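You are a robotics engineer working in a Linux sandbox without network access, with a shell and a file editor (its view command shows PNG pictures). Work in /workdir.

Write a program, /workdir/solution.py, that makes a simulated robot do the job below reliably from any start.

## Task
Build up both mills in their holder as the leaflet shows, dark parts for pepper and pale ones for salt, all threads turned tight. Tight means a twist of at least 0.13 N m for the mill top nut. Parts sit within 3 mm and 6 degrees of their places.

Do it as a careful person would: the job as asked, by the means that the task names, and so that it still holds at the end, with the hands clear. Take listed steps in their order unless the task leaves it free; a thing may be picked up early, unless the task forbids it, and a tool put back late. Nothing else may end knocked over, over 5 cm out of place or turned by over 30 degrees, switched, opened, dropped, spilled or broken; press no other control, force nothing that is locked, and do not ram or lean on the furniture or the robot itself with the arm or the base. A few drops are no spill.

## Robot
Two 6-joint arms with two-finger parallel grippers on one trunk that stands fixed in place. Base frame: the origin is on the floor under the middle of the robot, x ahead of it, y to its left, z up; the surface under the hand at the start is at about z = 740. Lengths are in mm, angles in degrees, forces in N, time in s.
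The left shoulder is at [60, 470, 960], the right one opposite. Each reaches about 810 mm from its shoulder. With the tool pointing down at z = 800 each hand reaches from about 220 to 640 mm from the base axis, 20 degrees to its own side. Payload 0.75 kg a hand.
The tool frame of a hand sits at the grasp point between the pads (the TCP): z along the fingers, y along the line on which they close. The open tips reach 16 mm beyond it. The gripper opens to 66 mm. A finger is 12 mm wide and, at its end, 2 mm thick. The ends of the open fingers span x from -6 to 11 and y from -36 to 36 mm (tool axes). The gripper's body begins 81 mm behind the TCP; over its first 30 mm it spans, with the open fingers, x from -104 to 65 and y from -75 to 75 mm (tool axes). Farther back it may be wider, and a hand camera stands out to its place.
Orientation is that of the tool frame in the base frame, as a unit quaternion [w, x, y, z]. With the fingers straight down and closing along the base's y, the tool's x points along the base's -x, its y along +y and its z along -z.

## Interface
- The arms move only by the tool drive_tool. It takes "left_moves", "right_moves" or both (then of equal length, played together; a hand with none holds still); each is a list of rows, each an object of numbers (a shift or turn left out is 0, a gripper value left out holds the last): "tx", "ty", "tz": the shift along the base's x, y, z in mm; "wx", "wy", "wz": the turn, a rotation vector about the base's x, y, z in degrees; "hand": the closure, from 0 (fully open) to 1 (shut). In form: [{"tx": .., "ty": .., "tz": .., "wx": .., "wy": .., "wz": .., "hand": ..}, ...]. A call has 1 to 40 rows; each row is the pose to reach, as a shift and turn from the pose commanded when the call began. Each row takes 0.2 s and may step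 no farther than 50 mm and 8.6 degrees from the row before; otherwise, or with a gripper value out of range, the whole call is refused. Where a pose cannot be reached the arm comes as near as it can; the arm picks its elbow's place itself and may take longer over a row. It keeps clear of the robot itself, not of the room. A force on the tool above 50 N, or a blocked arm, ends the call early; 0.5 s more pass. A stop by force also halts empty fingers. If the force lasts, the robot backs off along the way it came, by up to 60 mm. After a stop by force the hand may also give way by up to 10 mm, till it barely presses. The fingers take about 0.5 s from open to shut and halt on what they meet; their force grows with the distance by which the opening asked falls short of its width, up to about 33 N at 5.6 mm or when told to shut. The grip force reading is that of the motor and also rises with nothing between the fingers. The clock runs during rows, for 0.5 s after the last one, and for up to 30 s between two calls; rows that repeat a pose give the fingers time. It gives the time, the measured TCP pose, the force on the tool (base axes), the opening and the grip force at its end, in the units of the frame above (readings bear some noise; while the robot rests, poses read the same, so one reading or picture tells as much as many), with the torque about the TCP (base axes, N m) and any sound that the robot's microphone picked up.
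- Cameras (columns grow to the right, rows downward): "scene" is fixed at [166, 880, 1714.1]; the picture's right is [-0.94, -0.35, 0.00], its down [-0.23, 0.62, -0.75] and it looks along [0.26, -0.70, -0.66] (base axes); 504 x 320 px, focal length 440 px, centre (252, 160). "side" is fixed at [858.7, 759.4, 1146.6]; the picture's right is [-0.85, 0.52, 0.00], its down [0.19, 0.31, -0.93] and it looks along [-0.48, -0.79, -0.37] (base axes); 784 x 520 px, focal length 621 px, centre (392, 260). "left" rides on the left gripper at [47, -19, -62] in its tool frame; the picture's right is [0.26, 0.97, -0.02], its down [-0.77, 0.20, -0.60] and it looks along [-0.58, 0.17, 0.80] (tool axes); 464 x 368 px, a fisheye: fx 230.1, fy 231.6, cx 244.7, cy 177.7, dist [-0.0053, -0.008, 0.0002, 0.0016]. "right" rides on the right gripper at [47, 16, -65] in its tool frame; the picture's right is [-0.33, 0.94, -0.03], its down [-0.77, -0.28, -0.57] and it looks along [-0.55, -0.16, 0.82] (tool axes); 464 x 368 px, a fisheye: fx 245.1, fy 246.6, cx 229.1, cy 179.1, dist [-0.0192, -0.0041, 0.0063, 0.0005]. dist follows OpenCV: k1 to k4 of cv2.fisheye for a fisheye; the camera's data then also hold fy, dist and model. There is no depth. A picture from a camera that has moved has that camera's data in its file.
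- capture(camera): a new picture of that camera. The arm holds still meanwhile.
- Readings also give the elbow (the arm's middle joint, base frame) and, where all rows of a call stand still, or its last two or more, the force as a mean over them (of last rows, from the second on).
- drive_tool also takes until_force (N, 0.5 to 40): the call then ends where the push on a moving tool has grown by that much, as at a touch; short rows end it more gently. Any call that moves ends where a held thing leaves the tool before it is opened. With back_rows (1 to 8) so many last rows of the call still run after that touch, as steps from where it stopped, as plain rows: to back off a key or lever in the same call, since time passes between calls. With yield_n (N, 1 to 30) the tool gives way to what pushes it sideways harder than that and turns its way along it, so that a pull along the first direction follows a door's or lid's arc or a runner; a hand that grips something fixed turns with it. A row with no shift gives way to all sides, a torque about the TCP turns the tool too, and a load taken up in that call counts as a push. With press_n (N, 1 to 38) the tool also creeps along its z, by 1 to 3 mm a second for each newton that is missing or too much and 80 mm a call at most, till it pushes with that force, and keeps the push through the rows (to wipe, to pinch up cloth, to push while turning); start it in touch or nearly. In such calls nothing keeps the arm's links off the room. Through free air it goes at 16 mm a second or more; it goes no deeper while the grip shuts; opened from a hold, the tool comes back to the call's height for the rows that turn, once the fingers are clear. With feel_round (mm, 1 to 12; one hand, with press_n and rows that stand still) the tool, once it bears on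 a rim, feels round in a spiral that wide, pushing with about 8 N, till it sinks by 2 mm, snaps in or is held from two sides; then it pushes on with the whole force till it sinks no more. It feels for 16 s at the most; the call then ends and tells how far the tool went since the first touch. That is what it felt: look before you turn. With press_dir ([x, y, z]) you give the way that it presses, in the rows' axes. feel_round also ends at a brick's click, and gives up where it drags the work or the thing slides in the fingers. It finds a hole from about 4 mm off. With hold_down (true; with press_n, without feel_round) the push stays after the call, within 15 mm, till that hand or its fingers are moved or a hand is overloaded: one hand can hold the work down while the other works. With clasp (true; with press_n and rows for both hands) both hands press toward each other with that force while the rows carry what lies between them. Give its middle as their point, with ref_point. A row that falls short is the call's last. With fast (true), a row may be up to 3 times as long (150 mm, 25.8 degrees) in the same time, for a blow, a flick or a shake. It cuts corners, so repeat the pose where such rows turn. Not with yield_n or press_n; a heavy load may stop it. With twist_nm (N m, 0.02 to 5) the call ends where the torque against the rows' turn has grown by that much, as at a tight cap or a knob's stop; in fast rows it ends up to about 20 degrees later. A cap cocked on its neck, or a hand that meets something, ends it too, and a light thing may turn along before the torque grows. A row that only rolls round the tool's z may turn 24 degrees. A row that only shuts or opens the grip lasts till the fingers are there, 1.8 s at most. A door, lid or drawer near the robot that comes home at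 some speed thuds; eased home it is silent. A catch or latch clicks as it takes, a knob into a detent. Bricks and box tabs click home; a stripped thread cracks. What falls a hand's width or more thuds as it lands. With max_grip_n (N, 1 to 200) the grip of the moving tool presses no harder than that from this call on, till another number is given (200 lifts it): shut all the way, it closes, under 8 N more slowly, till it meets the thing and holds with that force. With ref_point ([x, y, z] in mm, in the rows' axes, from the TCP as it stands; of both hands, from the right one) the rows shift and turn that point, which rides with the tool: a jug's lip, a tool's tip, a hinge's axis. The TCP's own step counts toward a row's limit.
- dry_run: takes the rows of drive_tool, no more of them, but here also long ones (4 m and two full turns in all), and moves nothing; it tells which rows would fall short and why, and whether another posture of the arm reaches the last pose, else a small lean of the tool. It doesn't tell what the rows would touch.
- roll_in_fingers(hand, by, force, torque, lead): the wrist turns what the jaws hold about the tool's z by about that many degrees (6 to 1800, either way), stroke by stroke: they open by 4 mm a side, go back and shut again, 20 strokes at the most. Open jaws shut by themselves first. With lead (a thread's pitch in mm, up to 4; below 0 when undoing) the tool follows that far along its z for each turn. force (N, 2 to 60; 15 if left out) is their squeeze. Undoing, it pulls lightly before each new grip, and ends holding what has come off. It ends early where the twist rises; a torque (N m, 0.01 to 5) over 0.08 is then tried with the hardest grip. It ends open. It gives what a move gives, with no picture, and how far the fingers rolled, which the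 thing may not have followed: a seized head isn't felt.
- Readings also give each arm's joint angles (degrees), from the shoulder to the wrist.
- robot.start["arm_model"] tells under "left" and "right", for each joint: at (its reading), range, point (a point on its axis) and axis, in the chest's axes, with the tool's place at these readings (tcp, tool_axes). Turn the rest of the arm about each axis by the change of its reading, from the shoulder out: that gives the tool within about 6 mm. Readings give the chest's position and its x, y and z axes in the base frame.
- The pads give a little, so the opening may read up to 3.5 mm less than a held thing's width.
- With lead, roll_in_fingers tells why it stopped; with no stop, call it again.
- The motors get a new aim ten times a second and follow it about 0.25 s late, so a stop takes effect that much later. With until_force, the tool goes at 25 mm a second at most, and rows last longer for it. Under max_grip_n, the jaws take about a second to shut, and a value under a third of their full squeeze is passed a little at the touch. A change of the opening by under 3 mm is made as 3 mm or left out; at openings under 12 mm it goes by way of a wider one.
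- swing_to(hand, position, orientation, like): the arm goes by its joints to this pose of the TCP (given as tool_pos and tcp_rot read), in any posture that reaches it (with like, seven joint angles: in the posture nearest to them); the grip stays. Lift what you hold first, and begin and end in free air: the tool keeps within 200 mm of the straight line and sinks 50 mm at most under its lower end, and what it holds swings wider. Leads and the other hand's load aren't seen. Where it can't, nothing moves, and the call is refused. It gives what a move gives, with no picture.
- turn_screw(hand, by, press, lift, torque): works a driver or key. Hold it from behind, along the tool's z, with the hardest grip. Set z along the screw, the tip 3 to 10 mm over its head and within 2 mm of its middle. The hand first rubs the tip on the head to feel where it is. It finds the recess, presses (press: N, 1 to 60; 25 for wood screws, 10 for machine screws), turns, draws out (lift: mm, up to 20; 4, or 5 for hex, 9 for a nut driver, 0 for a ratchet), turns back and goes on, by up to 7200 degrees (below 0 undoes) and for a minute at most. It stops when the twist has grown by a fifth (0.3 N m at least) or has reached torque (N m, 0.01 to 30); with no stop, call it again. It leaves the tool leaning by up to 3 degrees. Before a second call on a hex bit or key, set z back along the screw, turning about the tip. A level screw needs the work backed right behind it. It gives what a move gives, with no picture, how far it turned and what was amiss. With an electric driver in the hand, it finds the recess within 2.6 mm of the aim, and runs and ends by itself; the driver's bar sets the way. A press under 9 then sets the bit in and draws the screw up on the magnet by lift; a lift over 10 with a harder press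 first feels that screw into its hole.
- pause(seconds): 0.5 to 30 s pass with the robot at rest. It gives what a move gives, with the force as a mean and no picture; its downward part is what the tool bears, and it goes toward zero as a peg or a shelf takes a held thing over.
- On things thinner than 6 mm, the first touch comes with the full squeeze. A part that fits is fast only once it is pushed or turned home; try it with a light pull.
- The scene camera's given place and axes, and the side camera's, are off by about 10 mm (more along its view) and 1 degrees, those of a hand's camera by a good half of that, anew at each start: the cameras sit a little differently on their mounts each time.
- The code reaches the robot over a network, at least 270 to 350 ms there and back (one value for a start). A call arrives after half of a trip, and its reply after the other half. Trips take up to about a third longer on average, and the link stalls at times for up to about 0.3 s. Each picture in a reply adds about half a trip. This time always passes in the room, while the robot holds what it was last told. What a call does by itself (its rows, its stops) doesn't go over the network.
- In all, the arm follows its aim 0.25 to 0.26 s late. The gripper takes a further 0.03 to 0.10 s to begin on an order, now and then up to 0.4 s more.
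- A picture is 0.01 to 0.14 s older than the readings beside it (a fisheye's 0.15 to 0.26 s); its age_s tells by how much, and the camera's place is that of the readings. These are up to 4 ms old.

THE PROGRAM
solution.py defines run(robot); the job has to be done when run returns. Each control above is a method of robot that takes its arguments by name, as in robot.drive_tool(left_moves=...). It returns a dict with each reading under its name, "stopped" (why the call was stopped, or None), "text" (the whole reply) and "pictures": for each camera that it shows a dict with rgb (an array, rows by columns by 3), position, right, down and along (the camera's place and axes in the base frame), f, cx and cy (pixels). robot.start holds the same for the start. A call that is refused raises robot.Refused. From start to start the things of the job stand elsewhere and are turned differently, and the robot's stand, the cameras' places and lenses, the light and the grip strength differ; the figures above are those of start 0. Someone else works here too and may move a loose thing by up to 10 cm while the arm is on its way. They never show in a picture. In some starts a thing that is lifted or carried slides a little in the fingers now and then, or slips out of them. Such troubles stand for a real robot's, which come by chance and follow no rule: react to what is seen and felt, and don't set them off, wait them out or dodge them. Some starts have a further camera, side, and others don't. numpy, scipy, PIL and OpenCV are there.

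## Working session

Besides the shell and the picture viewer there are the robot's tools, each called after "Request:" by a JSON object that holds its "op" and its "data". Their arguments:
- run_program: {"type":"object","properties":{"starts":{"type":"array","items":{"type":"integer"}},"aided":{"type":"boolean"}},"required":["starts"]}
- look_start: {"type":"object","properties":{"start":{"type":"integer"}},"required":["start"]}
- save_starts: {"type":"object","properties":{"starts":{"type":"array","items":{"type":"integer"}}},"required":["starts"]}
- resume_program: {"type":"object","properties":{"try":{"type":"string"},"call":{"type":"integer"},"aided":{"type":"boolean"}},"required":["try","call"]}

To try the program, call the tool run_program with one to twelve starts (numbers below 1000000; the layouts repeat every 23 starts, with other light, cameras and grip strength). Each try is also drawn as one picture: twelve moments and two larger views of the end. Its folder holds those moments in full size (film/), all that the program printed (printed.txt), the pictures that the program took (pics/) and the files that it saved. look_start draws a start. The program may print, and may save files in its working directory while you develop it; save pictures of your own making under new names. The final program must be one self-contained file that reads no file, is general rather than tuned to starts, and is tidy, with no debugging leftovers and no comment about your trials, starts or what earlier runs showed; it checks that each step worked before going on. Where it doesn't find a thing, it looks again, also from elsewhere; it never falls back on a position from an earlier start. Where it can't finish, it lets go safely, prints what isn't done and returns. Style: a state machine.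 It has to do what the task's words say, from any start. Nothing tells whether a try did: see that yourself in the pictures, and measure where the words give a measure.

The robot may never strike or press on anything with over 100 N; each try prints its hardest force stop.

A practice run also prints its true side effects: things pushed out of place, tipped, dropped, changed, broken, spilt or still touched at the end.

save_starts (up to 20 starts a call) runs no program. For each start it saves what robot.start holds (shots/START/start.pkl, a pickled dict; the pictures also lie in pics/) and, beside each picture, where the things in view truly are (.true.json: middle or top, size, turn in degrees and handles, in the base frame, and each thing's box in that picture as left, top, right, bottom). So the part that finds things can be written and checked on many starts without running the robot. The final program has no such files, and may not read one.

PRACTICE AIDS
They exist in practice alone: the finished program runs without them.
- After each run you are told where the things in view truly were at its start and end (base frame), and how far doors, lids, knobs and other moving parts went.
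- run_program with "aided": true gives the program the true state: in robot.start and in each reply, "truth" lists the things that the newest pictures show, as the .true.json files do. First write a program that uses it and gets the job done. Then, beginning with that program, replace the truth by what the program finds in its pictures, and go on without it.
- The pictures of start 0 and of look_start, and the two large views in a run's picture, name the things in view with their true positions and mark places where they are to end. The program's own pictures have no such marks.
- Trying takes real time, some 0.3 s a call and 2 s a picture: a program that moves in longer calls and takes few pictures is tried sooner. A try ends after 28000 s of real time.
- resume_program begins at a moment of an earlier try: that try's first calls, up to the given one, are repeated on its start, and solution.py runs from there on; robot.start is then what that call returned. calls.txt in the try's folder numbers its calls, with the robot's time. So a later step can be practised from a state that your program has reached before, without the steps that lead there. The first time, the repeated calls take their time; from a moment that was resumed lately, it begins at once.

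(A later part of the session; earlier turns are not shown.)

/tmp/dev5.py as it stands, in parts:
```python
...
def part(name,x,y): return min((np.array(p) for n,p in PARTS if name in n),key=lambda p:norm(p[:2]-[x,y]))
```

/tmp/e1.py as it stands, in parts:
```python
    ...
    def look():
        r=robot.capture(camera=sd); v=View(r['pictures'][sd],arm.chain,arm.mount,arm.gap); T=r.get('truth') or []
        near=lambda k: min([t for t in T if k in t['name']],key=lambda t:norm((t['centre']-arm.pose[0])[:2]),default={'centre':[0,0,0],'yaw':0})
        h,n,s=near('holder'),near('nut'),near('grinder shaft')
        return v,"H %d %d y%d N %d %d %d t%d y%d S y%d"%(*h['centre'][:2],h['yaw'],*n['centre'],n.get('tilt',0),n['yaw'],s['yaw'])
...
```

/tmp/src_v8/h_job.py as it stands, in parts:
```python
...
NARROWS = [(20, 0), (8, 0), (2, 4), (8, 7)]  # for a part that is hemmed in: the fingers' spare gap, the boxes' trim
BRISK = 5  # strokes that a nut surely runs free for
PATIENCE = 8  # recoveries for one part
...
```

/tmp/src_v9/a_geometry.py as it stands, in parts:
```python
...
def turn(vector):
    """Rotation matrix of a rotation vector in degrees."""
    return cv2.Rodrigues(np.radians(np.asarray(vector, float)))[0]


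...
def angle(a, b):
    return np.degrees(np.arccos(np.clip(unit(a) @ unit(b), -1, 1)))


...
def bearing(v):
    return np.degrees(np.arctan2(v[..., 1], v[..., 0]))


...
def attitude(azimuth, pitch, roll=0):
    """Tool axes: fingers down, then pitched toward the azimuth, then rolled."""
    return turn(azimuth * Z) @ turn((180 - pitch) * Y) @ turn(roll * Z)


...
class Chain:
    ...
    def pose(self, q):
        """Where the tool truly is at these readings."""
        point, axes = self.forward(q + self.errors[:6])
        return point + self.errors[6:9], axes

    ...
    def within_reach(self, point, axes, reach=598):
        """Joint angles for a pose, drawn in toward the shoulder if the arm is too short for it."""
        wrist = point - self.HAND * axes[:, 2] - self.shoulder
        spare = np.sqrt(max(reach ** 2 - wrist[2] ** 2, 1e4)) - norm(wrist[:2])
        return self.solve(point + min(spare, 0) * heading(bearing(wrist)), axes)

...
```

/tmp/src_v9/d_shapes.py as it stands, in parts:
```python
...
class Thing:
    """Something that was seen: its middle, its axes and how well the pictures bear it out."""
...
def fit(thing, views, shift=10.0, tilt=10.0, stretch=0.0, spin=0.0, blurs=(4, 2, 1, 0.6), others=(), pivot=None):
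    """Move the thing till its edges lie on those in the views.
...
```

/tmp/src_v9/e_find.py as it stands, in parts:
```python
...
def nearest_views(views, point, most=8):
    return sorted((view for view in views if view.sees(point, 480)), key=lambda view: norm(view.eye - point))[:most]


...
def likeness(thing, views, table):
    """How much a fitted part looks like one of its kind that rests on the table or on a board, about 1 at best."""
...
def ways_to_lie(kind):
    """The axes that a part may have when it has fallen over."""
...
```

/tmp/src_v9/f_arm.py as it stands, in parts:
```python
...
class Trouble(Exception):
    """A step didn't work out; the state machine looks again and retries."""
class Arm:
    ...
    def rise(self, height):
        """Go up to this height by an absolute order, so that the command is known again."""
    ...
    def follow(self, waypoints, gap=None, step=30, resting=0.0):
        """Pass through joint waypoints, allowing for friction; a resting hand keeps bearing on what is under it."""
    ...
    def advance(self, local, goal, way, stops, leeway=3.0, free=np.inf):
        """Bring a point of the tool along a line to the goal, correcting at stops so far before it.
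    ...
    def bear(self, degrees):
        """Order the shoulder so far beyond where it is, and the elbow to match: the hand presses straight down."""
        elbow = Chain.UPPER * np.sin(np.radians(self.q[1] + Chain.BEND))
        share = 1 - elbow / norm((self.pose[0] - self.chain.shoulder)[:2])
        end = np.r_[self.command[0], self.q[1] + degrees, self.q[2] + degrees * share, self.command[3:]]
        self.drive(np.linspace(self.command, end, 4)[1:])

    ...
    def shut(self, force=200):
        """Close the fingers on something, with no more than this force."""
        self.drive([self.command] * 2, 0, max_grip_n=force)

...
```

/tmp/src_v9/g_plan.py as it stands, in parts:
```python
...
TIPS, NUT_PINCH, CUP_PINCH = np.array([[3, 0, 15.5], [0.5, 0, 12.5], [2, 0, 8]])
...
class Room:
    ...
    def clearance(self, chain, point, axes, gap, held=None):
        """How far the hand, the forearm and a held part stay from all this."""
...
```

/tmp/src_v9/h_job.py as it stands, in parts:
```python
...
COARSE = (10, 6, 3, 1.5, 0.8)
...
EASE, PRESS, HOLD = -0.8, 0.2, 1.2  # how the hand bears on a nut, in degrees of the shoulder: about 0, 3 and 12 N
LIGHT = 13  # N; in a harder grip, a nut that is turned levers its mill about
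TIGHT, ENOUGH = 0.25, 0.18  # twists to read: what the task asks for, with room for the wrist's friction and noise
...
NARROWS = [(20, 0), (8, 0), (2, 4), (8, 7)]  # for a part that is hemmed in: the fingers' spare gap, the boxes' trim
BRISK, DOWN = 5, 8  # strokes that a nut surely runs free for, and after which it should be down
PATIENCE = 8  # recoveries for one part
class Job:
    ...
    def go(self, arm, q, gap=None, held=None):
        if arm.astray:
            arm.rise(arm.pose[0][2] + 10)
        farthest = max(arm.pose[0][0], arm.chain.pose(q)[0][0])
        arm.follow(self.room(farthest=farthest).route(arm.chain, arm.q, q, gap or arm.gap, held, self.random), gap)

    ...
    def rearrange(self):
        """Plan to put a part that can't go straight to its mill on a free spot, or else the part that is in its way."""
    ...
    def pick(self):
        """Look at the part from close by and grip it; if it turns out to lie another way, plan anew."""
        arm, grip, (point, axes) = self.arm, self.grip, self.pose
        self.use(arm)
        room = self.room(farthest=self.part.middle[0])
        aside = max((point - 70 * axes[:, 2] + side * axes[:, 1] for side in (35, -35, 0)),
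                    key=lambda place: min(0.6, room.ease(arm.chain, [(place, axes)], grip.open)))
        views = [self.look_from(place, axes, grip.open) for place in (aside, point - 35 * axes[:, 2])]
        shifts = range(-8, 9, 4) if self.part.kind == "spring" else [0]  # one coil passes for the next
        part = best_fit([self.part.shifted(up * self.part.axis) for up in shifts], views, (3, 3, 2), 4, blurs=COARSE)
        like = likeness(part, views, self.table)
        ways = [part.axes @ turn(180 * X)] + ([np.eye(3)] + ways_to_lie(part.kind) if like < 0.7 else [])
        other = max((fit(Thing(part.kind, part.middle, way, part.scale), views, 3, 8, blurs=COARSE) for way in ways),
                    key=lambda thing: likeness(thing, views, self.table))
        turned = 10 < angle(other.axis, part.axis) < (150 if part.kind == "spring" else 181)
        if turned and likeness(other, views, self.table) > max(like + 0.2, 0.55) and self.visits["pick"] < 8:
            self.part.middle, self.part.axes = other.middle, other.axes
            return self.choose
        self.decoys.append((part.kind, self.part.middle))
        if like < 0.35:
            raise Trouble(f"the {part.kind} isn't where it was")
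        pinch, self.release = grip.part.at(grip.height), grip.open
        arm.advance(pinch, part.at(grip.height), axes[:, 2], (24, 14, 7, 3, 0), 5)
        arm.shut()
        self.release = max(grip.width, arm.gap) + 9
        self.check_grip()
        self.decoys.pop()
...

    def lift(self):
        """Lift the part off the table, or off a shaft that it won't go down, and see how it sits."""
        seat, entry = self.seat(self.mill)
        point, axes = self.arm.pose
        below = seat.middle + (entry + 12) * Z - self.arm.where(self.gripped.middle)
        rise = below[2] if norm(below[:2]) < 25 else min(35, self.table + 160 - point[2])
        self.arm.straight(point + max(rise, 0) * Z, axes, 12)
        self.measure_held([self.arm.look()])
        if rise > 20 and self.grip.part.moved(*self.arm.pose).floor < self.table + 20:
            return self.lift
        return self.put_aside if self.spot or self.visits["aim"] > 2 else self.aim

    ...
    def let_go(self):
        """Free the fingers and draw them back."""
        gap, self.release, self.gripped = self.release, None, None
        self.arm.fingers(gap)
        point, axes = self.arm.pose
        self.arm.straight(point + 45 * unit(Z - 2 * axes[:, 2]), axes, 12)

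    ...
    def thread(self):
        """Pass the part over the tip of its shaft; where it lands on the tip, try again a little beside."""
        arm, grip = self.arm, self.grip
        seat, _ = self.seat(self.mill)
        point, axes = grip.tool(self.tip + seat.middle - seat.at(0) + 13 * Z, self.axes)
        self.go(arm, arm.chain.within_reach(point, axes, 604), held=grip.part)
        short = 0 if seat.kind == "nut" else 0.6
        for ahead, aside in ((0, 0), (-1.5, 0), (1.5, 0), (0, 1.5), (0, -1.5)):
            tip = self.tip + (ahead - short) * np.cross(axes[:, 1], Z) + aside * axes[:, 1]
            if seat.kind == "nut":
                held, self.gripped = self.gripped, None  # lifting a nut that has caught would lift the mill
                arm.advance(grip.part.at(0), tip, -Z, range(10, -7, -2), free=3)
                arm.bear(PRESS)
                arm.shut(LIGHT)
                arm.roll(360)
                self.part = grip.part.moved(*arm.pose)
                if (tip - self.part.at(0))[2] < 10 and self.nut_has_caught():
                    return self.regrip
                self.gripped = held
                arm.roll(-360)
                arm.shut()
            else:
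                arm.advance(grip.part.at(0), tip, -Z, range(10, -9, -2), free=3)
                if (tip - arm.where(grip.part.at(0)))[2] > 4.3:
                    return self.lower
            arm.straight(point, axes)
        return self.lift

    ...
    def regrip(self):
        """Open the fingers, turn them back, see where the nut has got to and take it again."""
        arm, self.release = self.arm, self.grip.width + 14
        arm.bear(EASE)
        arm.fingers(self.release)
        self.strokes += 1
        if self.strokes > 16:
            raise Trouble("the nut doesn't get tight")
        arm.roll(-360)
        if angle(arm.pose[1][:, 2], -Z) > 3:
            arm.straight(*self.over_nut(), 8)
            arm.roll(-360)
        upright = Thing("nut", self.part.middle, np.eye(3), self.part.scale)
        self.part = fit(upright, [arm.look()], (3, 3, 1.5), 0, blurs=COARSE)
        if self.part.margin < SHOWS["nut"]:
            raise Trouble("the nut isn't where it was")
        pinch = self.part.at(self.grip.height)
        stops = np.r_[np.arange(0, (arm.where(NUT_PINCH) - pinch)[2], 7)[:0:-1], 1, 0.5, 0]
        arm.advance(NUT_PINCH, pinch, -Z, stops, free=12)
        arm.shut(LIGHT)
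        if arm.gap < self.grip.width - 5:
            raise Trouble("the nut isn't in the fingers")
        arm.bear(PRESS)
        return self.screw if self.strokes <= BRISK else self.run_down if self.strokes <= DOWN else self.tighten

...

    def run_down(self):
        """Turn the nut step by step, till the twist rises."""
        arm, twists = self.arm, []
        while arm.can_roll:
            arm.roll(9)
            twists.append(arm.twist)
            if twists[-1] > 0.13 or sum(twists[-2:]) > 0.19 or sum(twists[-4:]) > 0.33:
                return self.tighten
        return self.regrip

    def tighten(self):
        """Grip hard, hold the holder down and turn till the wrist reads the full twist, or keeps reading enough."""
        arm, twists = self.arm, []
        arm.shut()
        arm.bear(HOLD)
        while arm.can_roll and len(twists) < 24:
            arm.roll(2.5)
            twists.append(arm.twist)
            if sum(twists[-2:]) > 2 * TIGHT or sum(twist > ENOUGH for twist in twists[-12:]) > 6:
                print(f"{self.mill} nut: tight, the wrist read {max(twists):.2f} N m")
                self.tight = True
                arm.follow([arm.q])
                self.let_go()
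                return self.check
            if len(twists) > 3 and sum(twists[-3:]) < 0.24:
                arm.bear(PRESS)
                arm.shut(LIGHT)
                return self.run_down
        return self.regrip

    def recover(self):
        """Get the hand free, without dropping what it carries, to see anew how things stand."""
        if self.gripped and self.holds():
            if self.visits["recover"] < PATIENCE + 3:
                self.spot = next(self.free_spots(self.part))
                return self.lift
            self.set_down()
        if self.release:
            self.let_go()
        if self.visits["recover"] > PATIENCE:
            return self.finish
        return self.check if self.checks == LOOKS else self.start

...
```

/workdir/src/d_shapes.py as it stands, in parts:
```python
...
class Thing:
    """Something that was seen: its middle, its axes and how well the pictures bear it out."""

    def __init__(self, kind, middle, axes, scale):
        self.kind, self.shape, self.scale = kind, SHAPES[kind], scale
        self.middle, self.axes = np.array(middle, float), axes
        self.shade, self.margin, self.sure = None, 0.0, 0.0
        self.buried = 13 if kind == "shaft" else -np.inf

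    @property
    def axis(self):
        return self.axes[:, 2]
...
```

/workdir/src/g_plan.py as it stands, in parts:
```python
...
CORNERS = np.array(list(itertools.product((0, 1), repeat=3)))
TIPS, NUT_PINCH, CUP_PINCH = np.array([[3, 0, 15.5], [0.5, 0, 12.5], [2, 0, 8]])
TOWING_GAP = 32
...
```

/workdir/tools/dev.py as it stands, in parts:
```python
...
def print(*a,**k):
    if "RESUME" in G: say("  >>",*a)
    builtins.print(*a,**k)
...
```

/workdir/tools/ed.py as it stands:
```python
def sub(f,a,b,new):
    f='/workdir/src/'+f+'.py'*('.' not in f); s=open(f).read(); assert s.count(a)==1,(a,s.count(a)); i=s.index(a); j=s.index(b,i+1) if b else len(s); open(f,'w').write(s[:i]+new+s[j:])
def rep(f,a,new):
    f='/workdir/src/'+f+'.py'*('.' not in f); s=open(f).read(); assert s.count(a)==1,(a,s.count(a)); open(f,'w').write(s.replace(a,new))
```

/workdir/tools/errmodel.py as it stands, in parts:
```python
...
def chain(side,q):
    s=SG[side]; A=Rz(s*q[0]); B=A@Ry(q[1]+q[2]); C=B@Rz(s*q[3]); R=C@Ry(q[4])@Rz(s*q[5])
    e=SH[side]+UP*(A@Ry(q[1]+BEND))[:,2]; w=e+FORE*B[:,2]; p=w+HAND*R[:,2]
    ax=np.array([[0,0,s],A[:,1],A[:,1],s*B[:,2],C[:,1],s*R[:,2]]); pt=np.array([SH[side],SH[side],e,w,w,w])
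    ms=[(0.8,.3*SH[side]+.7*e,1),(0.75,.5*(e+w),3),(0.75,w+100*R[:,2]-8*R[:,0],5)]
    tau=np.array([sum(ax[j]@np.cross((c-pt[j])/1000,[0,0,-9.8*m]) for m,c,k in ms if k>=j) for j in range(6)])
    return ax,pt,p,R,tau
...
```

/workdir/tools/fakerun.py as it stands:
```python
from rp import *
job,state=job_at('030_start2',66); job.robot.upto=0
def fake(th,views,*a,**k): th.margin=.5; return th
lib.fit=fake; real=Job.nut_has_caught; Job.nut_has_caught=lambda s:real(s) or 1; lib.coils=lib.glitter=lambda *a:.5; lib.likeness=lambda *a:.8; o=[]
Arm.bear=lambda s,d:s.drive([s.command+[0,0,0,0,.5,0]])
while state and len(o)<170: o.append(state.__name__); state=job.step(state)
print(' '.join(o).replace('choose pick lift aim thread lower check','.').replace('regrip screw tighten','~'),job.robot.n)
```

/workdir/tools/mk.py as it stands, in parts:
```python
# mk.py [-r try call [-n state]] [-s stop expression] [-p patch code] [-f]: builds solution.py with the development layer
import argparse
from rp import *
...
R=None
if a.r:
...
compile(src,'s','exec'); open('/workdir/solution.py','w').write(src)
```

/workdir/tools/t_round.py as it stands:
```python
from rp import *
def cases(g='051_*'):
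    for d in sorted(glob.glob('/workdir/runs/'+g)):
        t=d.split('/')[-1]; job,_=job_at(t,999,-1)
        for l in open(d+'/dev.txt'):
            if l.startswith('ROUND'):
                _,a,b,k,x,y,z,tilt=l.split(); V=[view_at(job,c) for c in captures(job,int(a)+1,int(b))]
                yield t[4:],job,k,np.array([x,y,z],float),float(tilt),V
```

```bash
cd /workdir/tools; python3 - <<'E'
from ed import *
rep('d_shapes','''        self.shade, self.margin, self.sure = None, 0.0, 0.0
''','''        self.shade, self.margin, self.sure, self.studied = None, 0.0, 0.0, False
''')
rep('g_plan','[0.5, 0, 12.5]','[0.5, 0, 8.5]')
rep('h_job','''        if arm.astray:
            arm.rise(arm.pose[0][2] + 10)
''','''        if any(each.astray for each in self.arms):  # a stop resets the commands of both arms
            for each in self.arms:
                each.rise(each.pose[0][2] + 10)
''')
sub('h_job','''        ways = [part.axes @ turn(180 * X)] + (''','''        self.decoys.append((part.kind, self.part.middle))''','''        if not self.part.studied and (like < (1 if part.kind == "nut" else 0.7) or part.tilt > 40):
            return self.study(part, views)
''')
rep('h_job','''Look at the part from close by and grip it; if it turns out to lie another way, plan anew.''','''Look at the part from close by and grip it.''')
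rep('h_job','''    def lift(self):
''','''    def study(self, part, views):
        """Views from one side can mislead: add some from all round, and plan anew if the part lies another way."""
        arm, room = self.arm, self.room(farthest=part.middle[0])
        for roll in range(-150, 151, 60):
            axes = attitude(bearing(part.middle - arm.chain.shoulder), 0, roll)
            for up in range(45, 130, 20):
                q = arm.chain.within_reach(part.middle + axes @ [35, 0, -up], axes)
                if room.clearance(arm.chain, *arm.chain.pose(q), 66) > 10:
                    self.go(arm, q, 66)
                    views += nearest_views([arm.look()], part.middle)
                    break
        ways = [part.axes, part.axes @ turn(180 * X), np.eye(3)] + ways_to_lie(part.kind)
        guesses = [fit(Thing(part.kind, part.middle, way, part.scale), views, 3, 8, blurs=COARSE) for way in ways]
        likes = [likeness(guess, views, self.table) for guess in guesses]
        best, self.part.studied = guesses[np.argmax(likes)], True
        if max(likes) < max(0.45, likes[0] + 0.2 * (part.kind == "spring")) or angle(best.axis, self.part.axis) < 8:
            return self.pick
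        self.part.middle, self.part.axes = best.middle, best.axes
        return self.choose

    def lift(self):
''')
rep('h_job','''                arm.shut(LIGHT)
                arm.roll(360)''','''                arm.roll(360)''')
rep('h_job','''                arm.roll(-360)
                arm.shut()
''','''                arm.roll(-360)
''')
rep('h_job','''BRISK, DOWN = 5, 8  # strokes that a nut surely runs free for, and after which it should be down''','''BRISK = 5  # strokes that a nut surely runs free for''')
rep('h_job','''        arm.advance(NUT_PINCH, pinch, -Z, stops, free=12)
''','''        if not arm.advance(NUT_PINCH, pinch, -Z, stops, 6, free=12):
            raise Trouble("the fingers don't get round the nut")
''')
rep('h_job',''' else self.run_down if self.strokes <= DOWN else self.tighten''',''' else self.tighten''')
sub('h_job','''    def run_down(self):''','''    def recover(self):''','''    def run_down(self):
        """Turn the nut step by step in a light grip, till the twist rises."""
        arm, twists = self.arm, []
        arm.shut(LIGHT)
        while arm.can_roll:
            arm.roll(9)
            twists.append(arm.twist)
            if twists[-1] > 0.13 or sum(twists[-2:]) > 0.19 or sum(twists[-4:]) > 0.33:
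                return self.tighten
        return self.regrip

    def tighten(self):
        """Grip hard and turn till the wrist reads the full twist, or keeps reading enough as the holder turns along."""
        arm, twists = self.arm, []
        arm.shut()
        while arm.can_roll and len(twists) < 28:
            arm.roll(2.5)
            twists.append(arm.twist)
            if sum(twists[-2:]) > 2 * TIGHT or sum(twist > ENOUGH for twist in twists[-12:]) > 6:
                print(f"{self.mill} nut: tight, the wrist read {max(twists):.2f} N m")
                self.tight = True
                arm.follow([arm.q])
                self.let_go()
                return self.check
            if len(twists) > 3 and sum(twists[-3:]) < 0.24:
                return self.run_down
            if len(twists) == 14:  # the holder turns too easily
                arm.bear(HOLD)
        return self.regrip

''')
E
grep -n "arm.bear(HOLD)" -B3 -A3 ../src/h_job.py; python3 mk.py -s 'count>320 or job.visits["recover"]>6'; timeout 900 python3 fakerun.py 2>&1 | tail -5 | cut -c1-300
```

```text
658-            if len(twists) > 3 and sum(twists[-3:]) < 0.24:
659-                return self.run_down
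660-            if len(twists) == 14:  # the holder turns too easily
661:                arm.bear(HOLD)
662-        return self.regrip
663-
664-    def recover(self):
    return state()
  File "/workdir/src/h_job.py", line 342, in pick
    if not self.part.studied and (like < (1 if part.kind == "nut" else 0.7) or part.tilt > 40):
           ^^^^^^^^^^^^^^^^^
AttributeError: 'Thing' object has no attribute 'studied'
```

```bash
cd /workdir/tools; python3 - <<'E'
from ed import *
rep('d_shapes','''        self.shade, self.margin, self.sure, self.studied = None, 0.0, 0.0, False
''','''        self.shade, self.margin, self.sure = None, 0.0, 0.0
''')
rep('d_shapes','''how well the pictures bear it out."""
''','''how well the pictures bear it out."""
    studied = False  # whether it has been looked at from all round
''')
rep('h_job','return self.study(part, views)','return self.study')
rep('h_job','''    def study(self, part, views):''','''    def study(self):''')
rep('h_job','''        arm, room = self.arm, self.room(farthest=part.middle[0])
        for roll''','''        arm, part = self.arm, self.part
        room, views = self.room(farthest=part.middle[0]), [arm.view]
        for roll''')
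sub('h_job','''        best, self.part.studied =''','''        return self.choose

    def lift''','''        best, part.studied = guesses[np.argmax(likes)], True
        if max(likes) < max(0.45, likes[0] + 0.2 * (part.kind == "spring")) or angle(best.axis, part.axis) < 8:
            return self.pick
        part.middle, part.axes = best.middle, best.axes
''')
E
python3 mk.py -s 'count>320 or job.visits["recover"]>6'; timeout 900 python3 fakerun.py 2>&1 | tail -5 | cut -c1-300; tools/py 2>/dev/null; ./py <<'E'
from t_round import *
for t,job,k,c,tilt,V in cases():
    if k!='nut' or tilt<5: continue
    sel=V[:6]; F=[fit(Thing(k,c-[1,2,3],w,job.holder.scale),sel,3,8,blurs=COARSE) for w in [np.eye(3)]+ways_to_lie(k)]
    b=max(F,key=lambda f:likeness(f,sel,job.table)); job.part=b; job.loose=[b]; job.mill='salt'; print(t,b.tilt,job.rearrange().__name__,job.grip.pitch,job.spot.tilt,job.spot.floor-job.table)
E
```

```text
put_aside: no clear way for the hand
fetch: the cup isn't in the fingers
put_aside: no clear way for the hand
fetch: the cup isn't in the fingers
choose tow choose pick lift aim lower check choose pick lift aim lower check . . . . . . . . . . choose pick study pick lift aim thread regrip screw check regrip tighten check choose fetch recover start survey choose fetch recover start survey choose rearrange pick study pick lift put_aside start su
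start100 176.64336636293444 pick -132 90.0 0.0
start18 17.33398045442374 pick -15 0.00011459665254114654 0.0
start307 176.69823480430955 pick 144 90.0 10.0
start31 176.09829028075018 pick -132 90.0 0.0
start54 176.57219675650703 pick -132 90.0 0.0
start8 83.1775301687858 pick -66 90.0 0.0
```

```bash
cd /workdir; rm -rf /tmp/src_v10; cp -r src /tmp/src_v10; df -h /workdir | tail -1
```

```text
/dev/vda        252G  9.3G   72G  12% /
```

Request:
{"op": "run_program", "data": {"starts": [100,8,31,19,23,105,27,6], "aided": true}}

```text
start 100: the program ran to its end; ended at 3147 s after 1798 calls; force stops 0; side effects: none; picture: runs/052_start100/film.png
truly, at the start (base frame, mm): mill holder middle [552.0, -46.0, 759.0], turned 120.0 degrees; pepper grinder shaft middle [634.0, 120.0, 829.0], turned -11.0 degrees; pepper grinder ring middle [449.0, 371.0, 753.0], turned -144.0 degrees; mill spring middle [631.0, 210.0, 766.0], turned -50.0 degrees; pepper mill body middle [583.0, 247.0, 803.0], turned -10.0 degrees; shaft guide middle [491.0, 146.0, 761.0], turned 36.0 degrees; pepper mill head middle [425.0, 129.0, 767.0], turned 74.0 degrees; salt grinder shaft middle [593.0, -248.0, 829.0], turned -81.0 degrees; salt grinder ring middle [384.0, -390.0, 758.0], turned 159.0 degrees; mill spring middle [513.0, -242.0, 766.0], turned -83.0 degrees; salt mill body middle [683.0, -284.0, 770.0], turned -106.0 degrees; shaft guide middle [382.0, -319.0, 759.0], turned 50.0 degrees; salt mill head middle [493.0, -303.0, 770.0], turned -58.0 degrees; mill top nut middle [535.0, 348.0, 754.0], turned 27.0 degrees; mill top nut middle [539.0, -461.0, 754.0], turned 57.0 degrees; parts board middle [506.0, -301.0, 755.0], turned -101.0 degrees
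truly, at the end (base frame, mm): mill holder middle [545.0, -46.0, 759.0], turned 117.0 degrees; pepper grinder shaft middle [564.0, -96.0, 836.0], turned -128.0 degrees; pepper grinder ring middle [564.0, -95.0, 774.0], turned 153.0 degrees; mill spring middle [516.0, -1.0, 794.0], turned -108.0 degrees; pepper mill body middle [564.0, -96.0, 817.0], turned -13.0 degrees; shaft guide middle [517.0, 0.0, 870.0], turned -25.0 degrees; pepper mill head middle [564.0, -95.0, 885.0], turned 39.0 degrees; salt grinder shaft middle [516.0, -1.0, 836.0], turned -5.0 degrees; salt grinder ring middle [517.0, 0.0, 774.0], turned -71.0 degrees; mill spring middle [564.0, -97.0, 794.0], turned -17.0 degrees; salt mill body middle [517.0, 0.0, 817.0], turned 28.0 degrees; shaft guide middle [564.0, -96.0, 870.0], turned 74.0 degrees; salt mill head middle [517.0, 0.0, 885.0], turned -18.0 degrees; mill top nut middle [516.0, -1.0, 912.0], turned 148.0 degrees; mill top nut middle [564.0, -96.0, 912.0], turned -95.0 degrees; parts board middle [507.0, -301.0, 755.0], turned -100.0 degrees
pick: the body isn't in the fingers
salt nut: tight, the wrist read 0.67 N m
start: no clear way for the hand
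regrip: the nut isn't where it was
pepper nut: tight, the wrist read 0.61 N m
pepper mill: built up and tight
salt mill: built up and tight

start 8: the program ran to its end; ended at 2739 s after 1588 calls; force stops 0; side effects: none; picture: runs/052_start8/film.png
truly, at the start (base frame, mm): mill holder middle [552.0, -46.0, 759.0], turned 120.0 degrees; pepper grinder shaft middle [634.0, 120.0, 829.0], turned -11.0 degrees; pepper grinder ring middle [449.0, 371.0, 753.0], turned -144.0 degrees; mill spring middle [631.0, 210.0, 766.0], turned -50.0 degrees; pepper mill body middle [583.0, 247.0, 803.0], turned -10.0 degrees; shaft guide middle [491.0, 146.0, 761.0], turned 36.0 degrees; pepper mill head middle [425.0, 129.0, 766.0], turned 74.0 degrees; salt grinder shaft middle [593.0, -248.0, 829.0], turned -81.0 degrees; salt grinder ring middle [384.0, -390.0, 758.0], turned 159.0 degrees; mill spring middle [513.0, -242.0, 766.0], turned -83.0 degrees; salt mill body middle [676.0, -301.0, 770.0], turned -104.0 degrees; shaft guide middle [382.0, -319.0, 759.0], turned 50.0 degrees; salt mill head middle [493.0, -303.0, 770.0], turned -58.0 degrees; mill top nut middle [535.0, 348.0, 754.0], turned 27.0 degrees; mill top nut middle [543.0, -433.0, 757.0], turned -17.0 degrees; parts board middle [506.0, -301.0, 755.0], turned -101.0 degrees
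truly, at the end (base frame, mm): mill holder middle [547.0, -45.0, 759.0], turned 120.0 degrees; pepper grinder shaft middle [569.0, -93.0, 836.0], turned -5.0 degrees; pepper grinder ring middle [570.0, -93.0, 774.0], turned 167.0 degrees; mill spring middle [516.0, -2.0, 794.0], turned -87.0 degrees; pepper mill body middle [569.0, -93.0, 817.0], turned -41.0 degrees; shaft guide middle [516.0, -1.0, 870.0], turned 42.0 degrees; pepper mill head middle [569.0, -93.0, 885.0], turned 104.0 degrees; salt grinder shaft middle [516.0, -1.0, 836.0], turned -4.0 degrees; salt grinder ring middle [516.0, -1.0, 774.0], turned -27.0 degrees; mill spring middle [570.0, -94.0, 794.0], turned -15.0 degrees; salt mill body middle [516.0, -1.0, 817.0], turned -63.0 degrees; shaft guide middle [569.0, -93.0, 870.0], turned -58.0 degrees; salt mill head middle [516.0, -1.0, 885.0], turned -85.0 degrees; mill top nut middle [516.0, -1.0, 912.0], turned -91.0 degrees; mill top nut middle [569.0, -93.0, 912.0], turned -23.0 degrees; parts board middle [507.0, -300.0, 755.0], turned -100.0 degrees
check: the body doesn't show on its mill
salt nut: tight, the wrist read 0.28 N m
pepper nut: tight, the wrist read 0.26 N m
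pepper mill: built up and tight
salt mill: built up and tight

start 31: the program ran to its end; ended at 3225 s after 1825 calls; force stops 0; side effects: none; picture: runs/052_start31/film.png
truly, at the start (base frame, mm): mill holder middle [552.0, -46.0, 759.0], turned 120.0 degrees; pepper grinder shaft middle [634.0, 120.0, 829.0], turned -11.0 degrees; pepper grinder ring middle [449.0, 371.0, 753.0], turned -144.0 degrees; mill spring middle [631.0, 210.0, 766.0], turned -50.0 degrees; pepper mill body middle [583.0, 247.0, 803.0], turned -10.0 degrees; shaft guide middle [491.0, 146.0, 761.0], turned 36.0 degrees; pepper mill head middle [425.0, 129.0, 766.0], turned 74.0 degrees; salt grinder shaft middle [593.0, -248.0, 829.0], turned -81.0 degrees; salt grinder ring middle [384.0, -390.0, 758.0], turned 159.0 degrees; mill spring middle [513.0, -242.0, 766.0], turned -83.0 degrees; salt mill body middle [688.0, -287.0, 769.0], turned -109.0 degrees; shaft guide middle [382.0, -319.0, 759.0], turned 50.0 degrees; salt mill head middle [493.0, -303.0, 770.0], turned -58.0 degrees; mill top nut middle [535.0, 348.0, 754.0], turned 27.0 degrees; mill top nut middle [544.0, -453.0, 754.0], turned 51.0 degrees; parts board middle [506.0, -301.0, 755.0], turned -101.0 degrees
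truly, at the end (base frame, mm): mill holder middle [539.0, -52.0, 759.0], turned 125.0 degrees; pepper grinder shaft middle [566.0, -99.0, 836.0], turned 2.0 degrees; pepper grinder ring middle [565.0, -99.0, 774.0], turned -69.0 degrees; pepper mill body middle [566.0, -99.0, 817.0], turned -10.0 degrees; shaft guide middle [505.0, -11.0, 870.0], turned -62.0 degrees; pepper mill head middle [566.0, -99.0, 885.0], turned 153.0 degrees; salt grinder shaft middle [505.0, -11.0, 836.0], turned 2.0 degrees; salt grinder ring middle [504.0, -12.0, 774.0], turned -28.0 degrees; mill spring middle [565.0, -99.0, 794.0], turned -9.0 degrees; salt mill body middle [504.0, -11.0, 817.0], turned -62.0 degrees; shaft guide middle [566.0, -99.0, 870.0], turned 95.0 degrees; salt mill head middle [505.0, -11.0, 885.0], turned -46.0 degrees; mill top nut middle [505.0, -11.0, 912.0], turned 170.0 degrees; mill top nut middle [566.0, -99.0, 912.0], turned 99.0 degrees; parts board middle [524.0, -329.0, 755.0], turned -107.0 degrees; parts board middle [563.0, 192.0, 755.0], turned -93.0 degrees
pick: the spring isn't where it was
aim: the shaft isn't where it was
aim: no clear way for the hand
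put_aside: no clear way for the hand
salt nut: tight, the wrist read 0.34 N m
pepper nut: tight, the wrist read 0.37 N m
pepper mill: built up and tight
salt mill: built up and tight

start 19: the program ran to its end; ended at 2899 s after 1730 calls; force stops 0; side effects: none; picture: runs/052_start19/film.png
truly, at the start (base frame, mm): mill holder middle [537.0, -53.0, 749.0], turned -152.0 degrees; pepper grinder shaft middle [640.0, -216.0, 817.0], turned 25.0 degrees; pepper grinder ring middle [465.0, 169.0, 750.0], turned 170.0 degrees; mill spring middle [557.0, 263.0, 756.0], turned -137.0 degrees; pepper mill body middle [649.0, 316.0, 792.0], turned -16.0 degrees; shaft guide middle [660.0, 403.0, 743.0], turned -101.0 degrees; pepper mill head middle [541.0, -388.0, 759.0], turned 48.0 degrees; salt grinder shaft middle [634.0, 175.0, 817.0], turned 70.0 degrees; salt grinder ring middle [700.0, -250.0, 746.0], turned -29.0 degrees; mill spring middle [452.0, -324.0, 748.0], turned -37.0 degrees; salt mill body middle [616.0, -326.0, 792.0], turned 23.0 degrees; shaft guide middle [471.0, -235.0, 750.0], turned 163.0 degrees; salt mill head middle [491.0, 249.0, 759.0], turned 133.0 degrees; mill top nut middle [582.0, 399.0, 744.0], turned -176.0 degrees; mill top nut middle [586.0, -218.0, 751.0], turned -94.0 degrees; parts board middle [580.0, -294.0, 745.0], turned -79.0 degrees
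truly, at the end (base frame, mm): mill holder middle [534.0, -52.0, 749.0], turned -151.0 degrees; pepper grinder shaft middle [582.0, -31.0, 824.0], turned 144.0 degrees; pepper grinder ring middle [581.0, -31.0, 763.0], turned 124.0 degrees; mill spring middle [490.0, -80.0, 783.0], turned -180.0 degrees; pepper mill body middle [581.0, -31.0, 805.0], turned 171.0 degrees; shaft guide middle [581.0, -31.0, 857.0], turned 111.0 degrees; pepper mill head middle [581.0, -31.0, 871.0], turned 14.0 degrees; salt grinder shaft middle [491.0, -81.0, 824.0], turned -34.0 degrees; salt grinder ring middle [490.0, -81.0, 763.0], turned 95.0 degrees; mill spring middle [583.0, -31.0, 783.0], turned -71.0 degrees; salt mill body middle [490.0, -80.0, 805.0], turned 4.0 degrees; shaft guide middle [490.0, -80.0, 857.0], turned 154.0 degrees; salt mill head middle [490.0, -80.0, 871.0], turned 154.0 degrees; mill top nut middle [582.0, -31.0, 899.0], turned -99.0 degrees; mill top nut middle [491.0, -81.0, 898.0], turned 160.0 degrees; parts board middle [580.0, -294.0, 745.0], turned -79.0 degrees
lower: no clear way for the hand
aim: no clear way for the hand
pick: the guide isn't where it was
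choose: a guide isn't to be seen
choose: a guide isn't to be seen
choose: a guide isn't to be seen
choose: a guide isn't to be seen
choose: a guide isn't to be seen
pepper nut: tight, the wrist read 0.21 N m
salt nut: tight, the wrist read 0.28 N m
pepper mill: built up and tight
salt mill: built up and tight

start 23: the program ran to its end; ended at 2193 s after 1367 calls; force stops 0; side effects: none; picture: runs/052_start23/film.png
truly, at the start (base frame, mm): mill holder middle [540.0, -108.0, 754.0], turned 165.0 degrees; pepper grinder shaft middle [628.0, 99.0, 821.0], turned -120.0 degrees; pepper grinder ring middle [652.0, 339.0, 747.0], turned 70.0 degrees; mill spring middle [560.0, 320.0, 753.0], turned -175.0 degrees; pepper mill body middle [623.0, 160.0, 796.0], turned 171.0 degrees; shaft guide middle [497.0, 309.0, 748.0], turned -5.0 degrees; pepper mill head middle [532.0, -421.0, 764.0], turned 67.0 degrees; salt grinder shaft middle [608.0, -264.0, 821.0], turned -167.0 degrees; salt grinder ring middle [412.0, -219.0, 747.0], turned -142.0 degrees; mill spring middle [661.0, -253.0, 753.0], turned 31.0 degrees; salt mill body middle [521.0, -325.0, 796.0], turned 31.0 degrees; shaft guide middle [620.0, -449.0, 752.0], turned 134.0 degrees; salt mill head middle [531.0, 159.0, 764.0], turned 104.0 degrees; mill top nut middle [443.0, 285.0, 749.0], turned 145.0 degrees; mill top nut middle [480.0, -268.0, 756.0], turned -58.0 degrees; parts board middle [539.0, -334.0, 750.0], turned -86.0 degrees
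truly, at the end (base frame, mm): mill holder middle [562.0, -11.0, 754.0], turned 165.0 degrees; pepper grinder shaft middle [610.0, -29.0, 828.0], turned 160.0 degrees; pepper grinder ring middle [609.0, -29.0, 768.0], turned 17.0 degrees; mill spring middle [512.0, -1.0, 787.0], turned 124.0 degrees; pepper mill body middle [610.0, -29.0, 809.0], turned 127.0 degrees; shaft guide middle [512.0, -1.0, 861.0], turned -61.0 degrees; pepper mill head middle [610.0, -29.0, 875.0], turned -92.0 degrees; salt grinder shaft middle [512.0, -2.0, 828.0], turned -18.0 degrees; salt grinder ring middle [512.0, -1.0, 768.0], turned -143.0 degrees; mill spring middle [610.0, -29.0, 787.0], turned 83.0 degrees; salt mill body middle [511.0, -1.0, 809.0], turned 88.0 degrees; shaft guide middle [610.0, -29.0, 861.0], turned -86.0 degrees; salt mill head middle [512.0, -1.0, 875.0], turned -152.0 degrees; mill top nut middle [512.0, -2.0, 901.0], turned 6.0 degrees; mill top nut middle [610.0, -29.0, 901.0], turned -92.0 degrees; parts board middle [539.0, -334.0, 750.0], turned -86.0 degrees
tow: the holder isn't where it should be
pepper nut: tight, the wrist read 0.30 N m
salt nut: tight, the wrist read 0.26 N m
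pepper mill: built up and tight
salt mill: built up and tight

start 105: the program ran to its end; ended at 2353 s after 1405 calls; force stops 0; side effects: none; picture: runs/052_start105/film.png
truly, at the start (base frame, mm): mill holder middle [518.0, -84.0, 756.0], turned -172.0 degrees; pepper grinder shaft middle [595.0, 124.0, 826.0], turned -160.0 degrees; pepper grinder ring middle [487.0, 332.0, 749.0], turned -172.0 degrees; mill spring middle [541.0, 143.0, 763.0], turned -32.0 degrees; pepper mill body middle [570.0, 262.0, 800.0], turned -156.0 degrees; shaft guide middle [482.0, 110.0, 757.0], turned 113.0 degrees; pepper mill head middle [407.0, 316.0, 759.0], turned 175.0 degrees; salt grinder shaft middle [684.0, -281.0, 826.0], turned 72.0 degrees; salt grinder ring middle [653.0, -207.0, 749.0], turned 170.0 degrees; mill spring middle [596.0, -294.0, 763.0], turned 59.0 degrees; salt mill body middle [758.0, -405.0, 783.0], turned 89.0 degrees; shaft guide middle [573.0, -231.0, 757.0], turned -116.0 degrees; salt mill head middle [564.0, -336.0, 766.0], turned 113.0 degrees; mill top nut middle [493.0, 235.0, 758.0], turned -43.0 degrees; mill top nut middle [469.0, -269.0, 750.0], turned -168.0 degrees; parts board middle [507.0, 178.0, 752.0], turned -80.0 degrees
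truly, at the end (base frame, mm): mill holder middle [515.0, -85.0, 756.0], turned -172.0 degrees; pepper grinder shaft middle [569.0, -82.0, 833.0], turned 63.0 degrees; pepper grinder ring middle [568.0, -82.0, 770.0], turned -150.0 degrees; mill spring middle [569.0, -82.0, 791.0], turned -99.0 degrees; pepper mill body middle [568.0, -82.0, 814.0], turned 166.0 degrees; shaft guide middle [461.0, -96.0, 868.0], turned 95.0 degrees; pepper mill head middle [568.0, -82.0, 883.0], turned -165.0 degrees; salt grinder shaft middle [462.0, -97.0, 833.0], turned -115.0 degrees; salt grinder ring middle [461.0, -97.0, 770.0], turned 155.0 degrees; mill spring middle [461.0, -96.0, 791.0], turned 161.0 degrees; salt mill body middle [462.0, -97.0, 814.0], turned -85.0 degrees; shaft guide middle [568.0, -82.0, 868.0], turned 143.0 degrees; salt mill head middle [461.0, -96.0, 883.0], turned 162.0 degrees; mill top nut middle [461.0, -97.0, 910.0], turned -177.0 degrees; mill top nut middle [569.0, -82.0, 910.0], turned -154.0 degrees; parts board middle [507.0, 178.0, 752.0], turned -80.0 degrees
salt nut: tight, the wrist read 0.24 N m
check: the nut doesn't show on its mill
pepper nut: tight, the wrist read 0.28 N m
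pepper mill: built up and tight
salt mill: built up and tight

start 27: the program ran to its end; ended at 2168 s after 1332 calls; force stops 0; side effects: none; picture: runs/052_start27/film.png
truly, at the start (base frame, mm): mill holder middle [554.0, -89.0, 754.0], turned -114.0 degrees; pepper grinder shaft middle [588.0, 81.0, 823.0], turned 38.0 degrees; pepper grinder ring middle [546.0, 102.0, 755.0], turned -108.0 degrees; mill spring middle [468.0, 160.0, 761.0], turned 168.0 degrees; pepper mill body middle [607.0, 255.0, 798.0], turned 127.0 degrees; shaft guide middle [399.0, 327.0, 748.0], turned -157.0 degrees; pepper mill head middle [397.0, 129.0, 763.0], turned 29.0 degrees; salt grinder shaft middle [607.0, -260.0, 823.0], turned 55.0 degrees; salt grinder ring middle [423.0, -379.0, 755.0], turned -23.0 degrees; mill spring middle [544.0, -240.0, 761.0], turned -76.0 degrees; salt mill body middle [341.0, -231.0, 764.0], turned -88.0 degrees; shaft guide middle [431.0, -328.0, 756.0], turned -132.0 degrees; salt mill head middle [523.0, -307.0, 765.0], turned -108.0 degrees; mill top nut middle [520.0, 202.0, 757.0], turned 134.0 degrees; mill top nut middle [644.0, -298.0, 749.0], turned 132.0 degrees; parts board middle [529.0, 161.0, 751.0], turned -102.0 degrees
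truly, at the end (base frame, mm): mill holder middle [526.0, -84.0, 754.0], turned -114.0 degrees; pepper grinder shaft middle [551.0, -38.0, 830.0], turned 4.0 degrees; pepper grinder ring middle [551.0, -38.0, 769.0], turned -128.0 degrees; mill spring middle [551.0, -38.0, 789.0], turned 114.0 degrees; pepper mill body middle [551.0, -39.0, 811.0], turned -136.0 degrees; shaft guide middle [508.0, -134.0, 863.0], turned -126.0 degrees; pepper mill head middle [551.0, -38.0, 878.0], turned -175.0 degrees; salt grinder shaft middle [509.0, -134.0, 830.0], turned -117.0 degrees; salt grinder ring middle [509.0, -134.0, 769.0], turned 104.0 degrees; mill spring middle [508.0, -134.0, 789.0], turned -52.0 degrees; salt mill body middle [509.0, -134.0, 811.0], turned -127.0 degrees; shaft guide middle [551.0, -39.0, 863.0], turned 24.0 degrees; salt mill head middle [508.0, -133.0, 878.0], turned -102.0 degrees; mill top nut middle [551.0, -38.0, 905.0], turned -38.0 degrees; mill top nut middle [509.0, -134.0, 905.0], turned 27.0 degrees; parts board middle [504.0, -335.0, 751.0], turned -102.0 degrees
check: the guide doesn't show on its mill
pepper nut: tight, the wrist read 0.25 N m
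salt nut: tight, the wrist read 0.24 N m
pepper mill: built up and tight
salt mill: built up and tight

start 6: the program ran to its end; ended at 1668 s after 1054 calls; force stops 0; side effects: none; picture: runs/052_start6/film.png
truly, at the start (base frame, mm): mill holder middle [493.0, 30.0, 761.0], turned 40.0 degrees; pepper grinder shaft middle [588.0, 205.0, 831.0], turned -49.0 degrees; pepper grinder ring middle [464.0, 432.0, 755.0], turned 127.0 degrees; mill spring middle [540.0, 323.0, 768.0], turned 103.0 degrees; pepper mill body middle [539.0, 444.0, 798.0], turned 127.0 degrees; shaft guide middle [578.0, -230.0, 763.0], turned 94.0 degrees; pepper mill head middle [560.0, -295.0, 772.0], turned -134.0 degrees; salt grinder shaft middle [615.0, -143.0, 831.0], turned -174.0 degrees; salt grinder ring middle [429.0, 184.0, 762.0], turned 76.0 degrees; mill spring middle [484.0, -142.0, 768.0], turned -131.0 degrees; salt mill body middle [646.0, -206.0, 805.0], turned -154.0 degrees; shaft guide middle [463.0, -347.0, 759.0], turned -102.0 degrees; salt mill head middle [612.0, 297.0, 772.0], turned -115.0 degrees; mill top nut middle [489.0, 182.0, 764.0], turned 175.0 degrees; mill top nut middle [462.0, -202.0, 764.0], turned 37.0 degrees; parts board middle [516.0, 276.0, 758.0], turned -93.0 degrees
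truly, at the end (base frame, mm): mill holder middle [487.0, 27.0, 761.0], turned 39.0 degrees; pepper grinder shaft middle [443.0, -3.0, 838.0], turned -86.0 degrees; pepper grinder ring middle [443.0, -3.0, 776.0], turned -64.0 degrees; mill spring middle [524.0, 65.0, 796.0], turned 18.0 degrees; pepper mill body middle [444.0, -4.0, 819.0], turned 156.0 degrees; pepper mill head middle [443.0, -4.0, 887.0], turned -160.0 degrees; salt grinder shaft middle [525.0, 64.0, 838.0], turned 156.0 degrees; salt grinder ring middle [524.0, 64.0, 776.0], turned 84.0 degrees; salt mill body middle [524.0, 65.0, 819.0], turned -144.0 degrees; shaft guide middle [443.0, -3.0, 872.0], turned -99.0 degrees; salt mill head middle [525.0, 65.0, 887.0], turned 47.0 degrees; mill top nut middle [525.0, 64.0, 913.0], turned 174.0 degrees; mill top nut middle [443.0, -3.0, 913.0], turned 125.0 degrees; parts board middle [516.0, 276.0, 758.0], turned -93.0 degrees; parts board middle [562.0, -228.0, 758.0], turned -74.0 degrees
salt nut: tight, the wrist read 0.38 N m
pepper nut: tight, the wrist read 0.29 N m
pepper mill: built up and tight
salt mill: built up and tight
```

```bash
cd /workdir; for s in 100 8 31 19 23 105 27 6; do echo == $s; grep "twists\|>> .*nut\|bear 1.2" runs/052_start$s/dev.txt | sed 's/   twists//; s/gap/g/' | awk '{n=NF; if(n>22){s=""; for(i=n-13;i<=n;i++) s=s" "$i; printf "[%d]%s |",n-2,s} else if($1==">>") printf "%s\n",$0; else printf "%s |",$0}' | rev | cut -c1-330 | rev; echo; done
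```

```text
== 100

== 8

== 31

== 19

== 23

== 105

== 27

== 6
bash: rev: command not found
bash: rev: command not found
bash: rev: command not found
bash: rev: command not found
bash: rev: command not found
bash: rev: command not found
bash: rev: command not found
bash: rev: command not found
bash: rev: command not found
bash: rev: command not found
bash: rev: command not found
bash: rev: command not found
bash: rev: command not found
bash: rev: command not found
bash: rev: command not found
bash: rev: command not found
```

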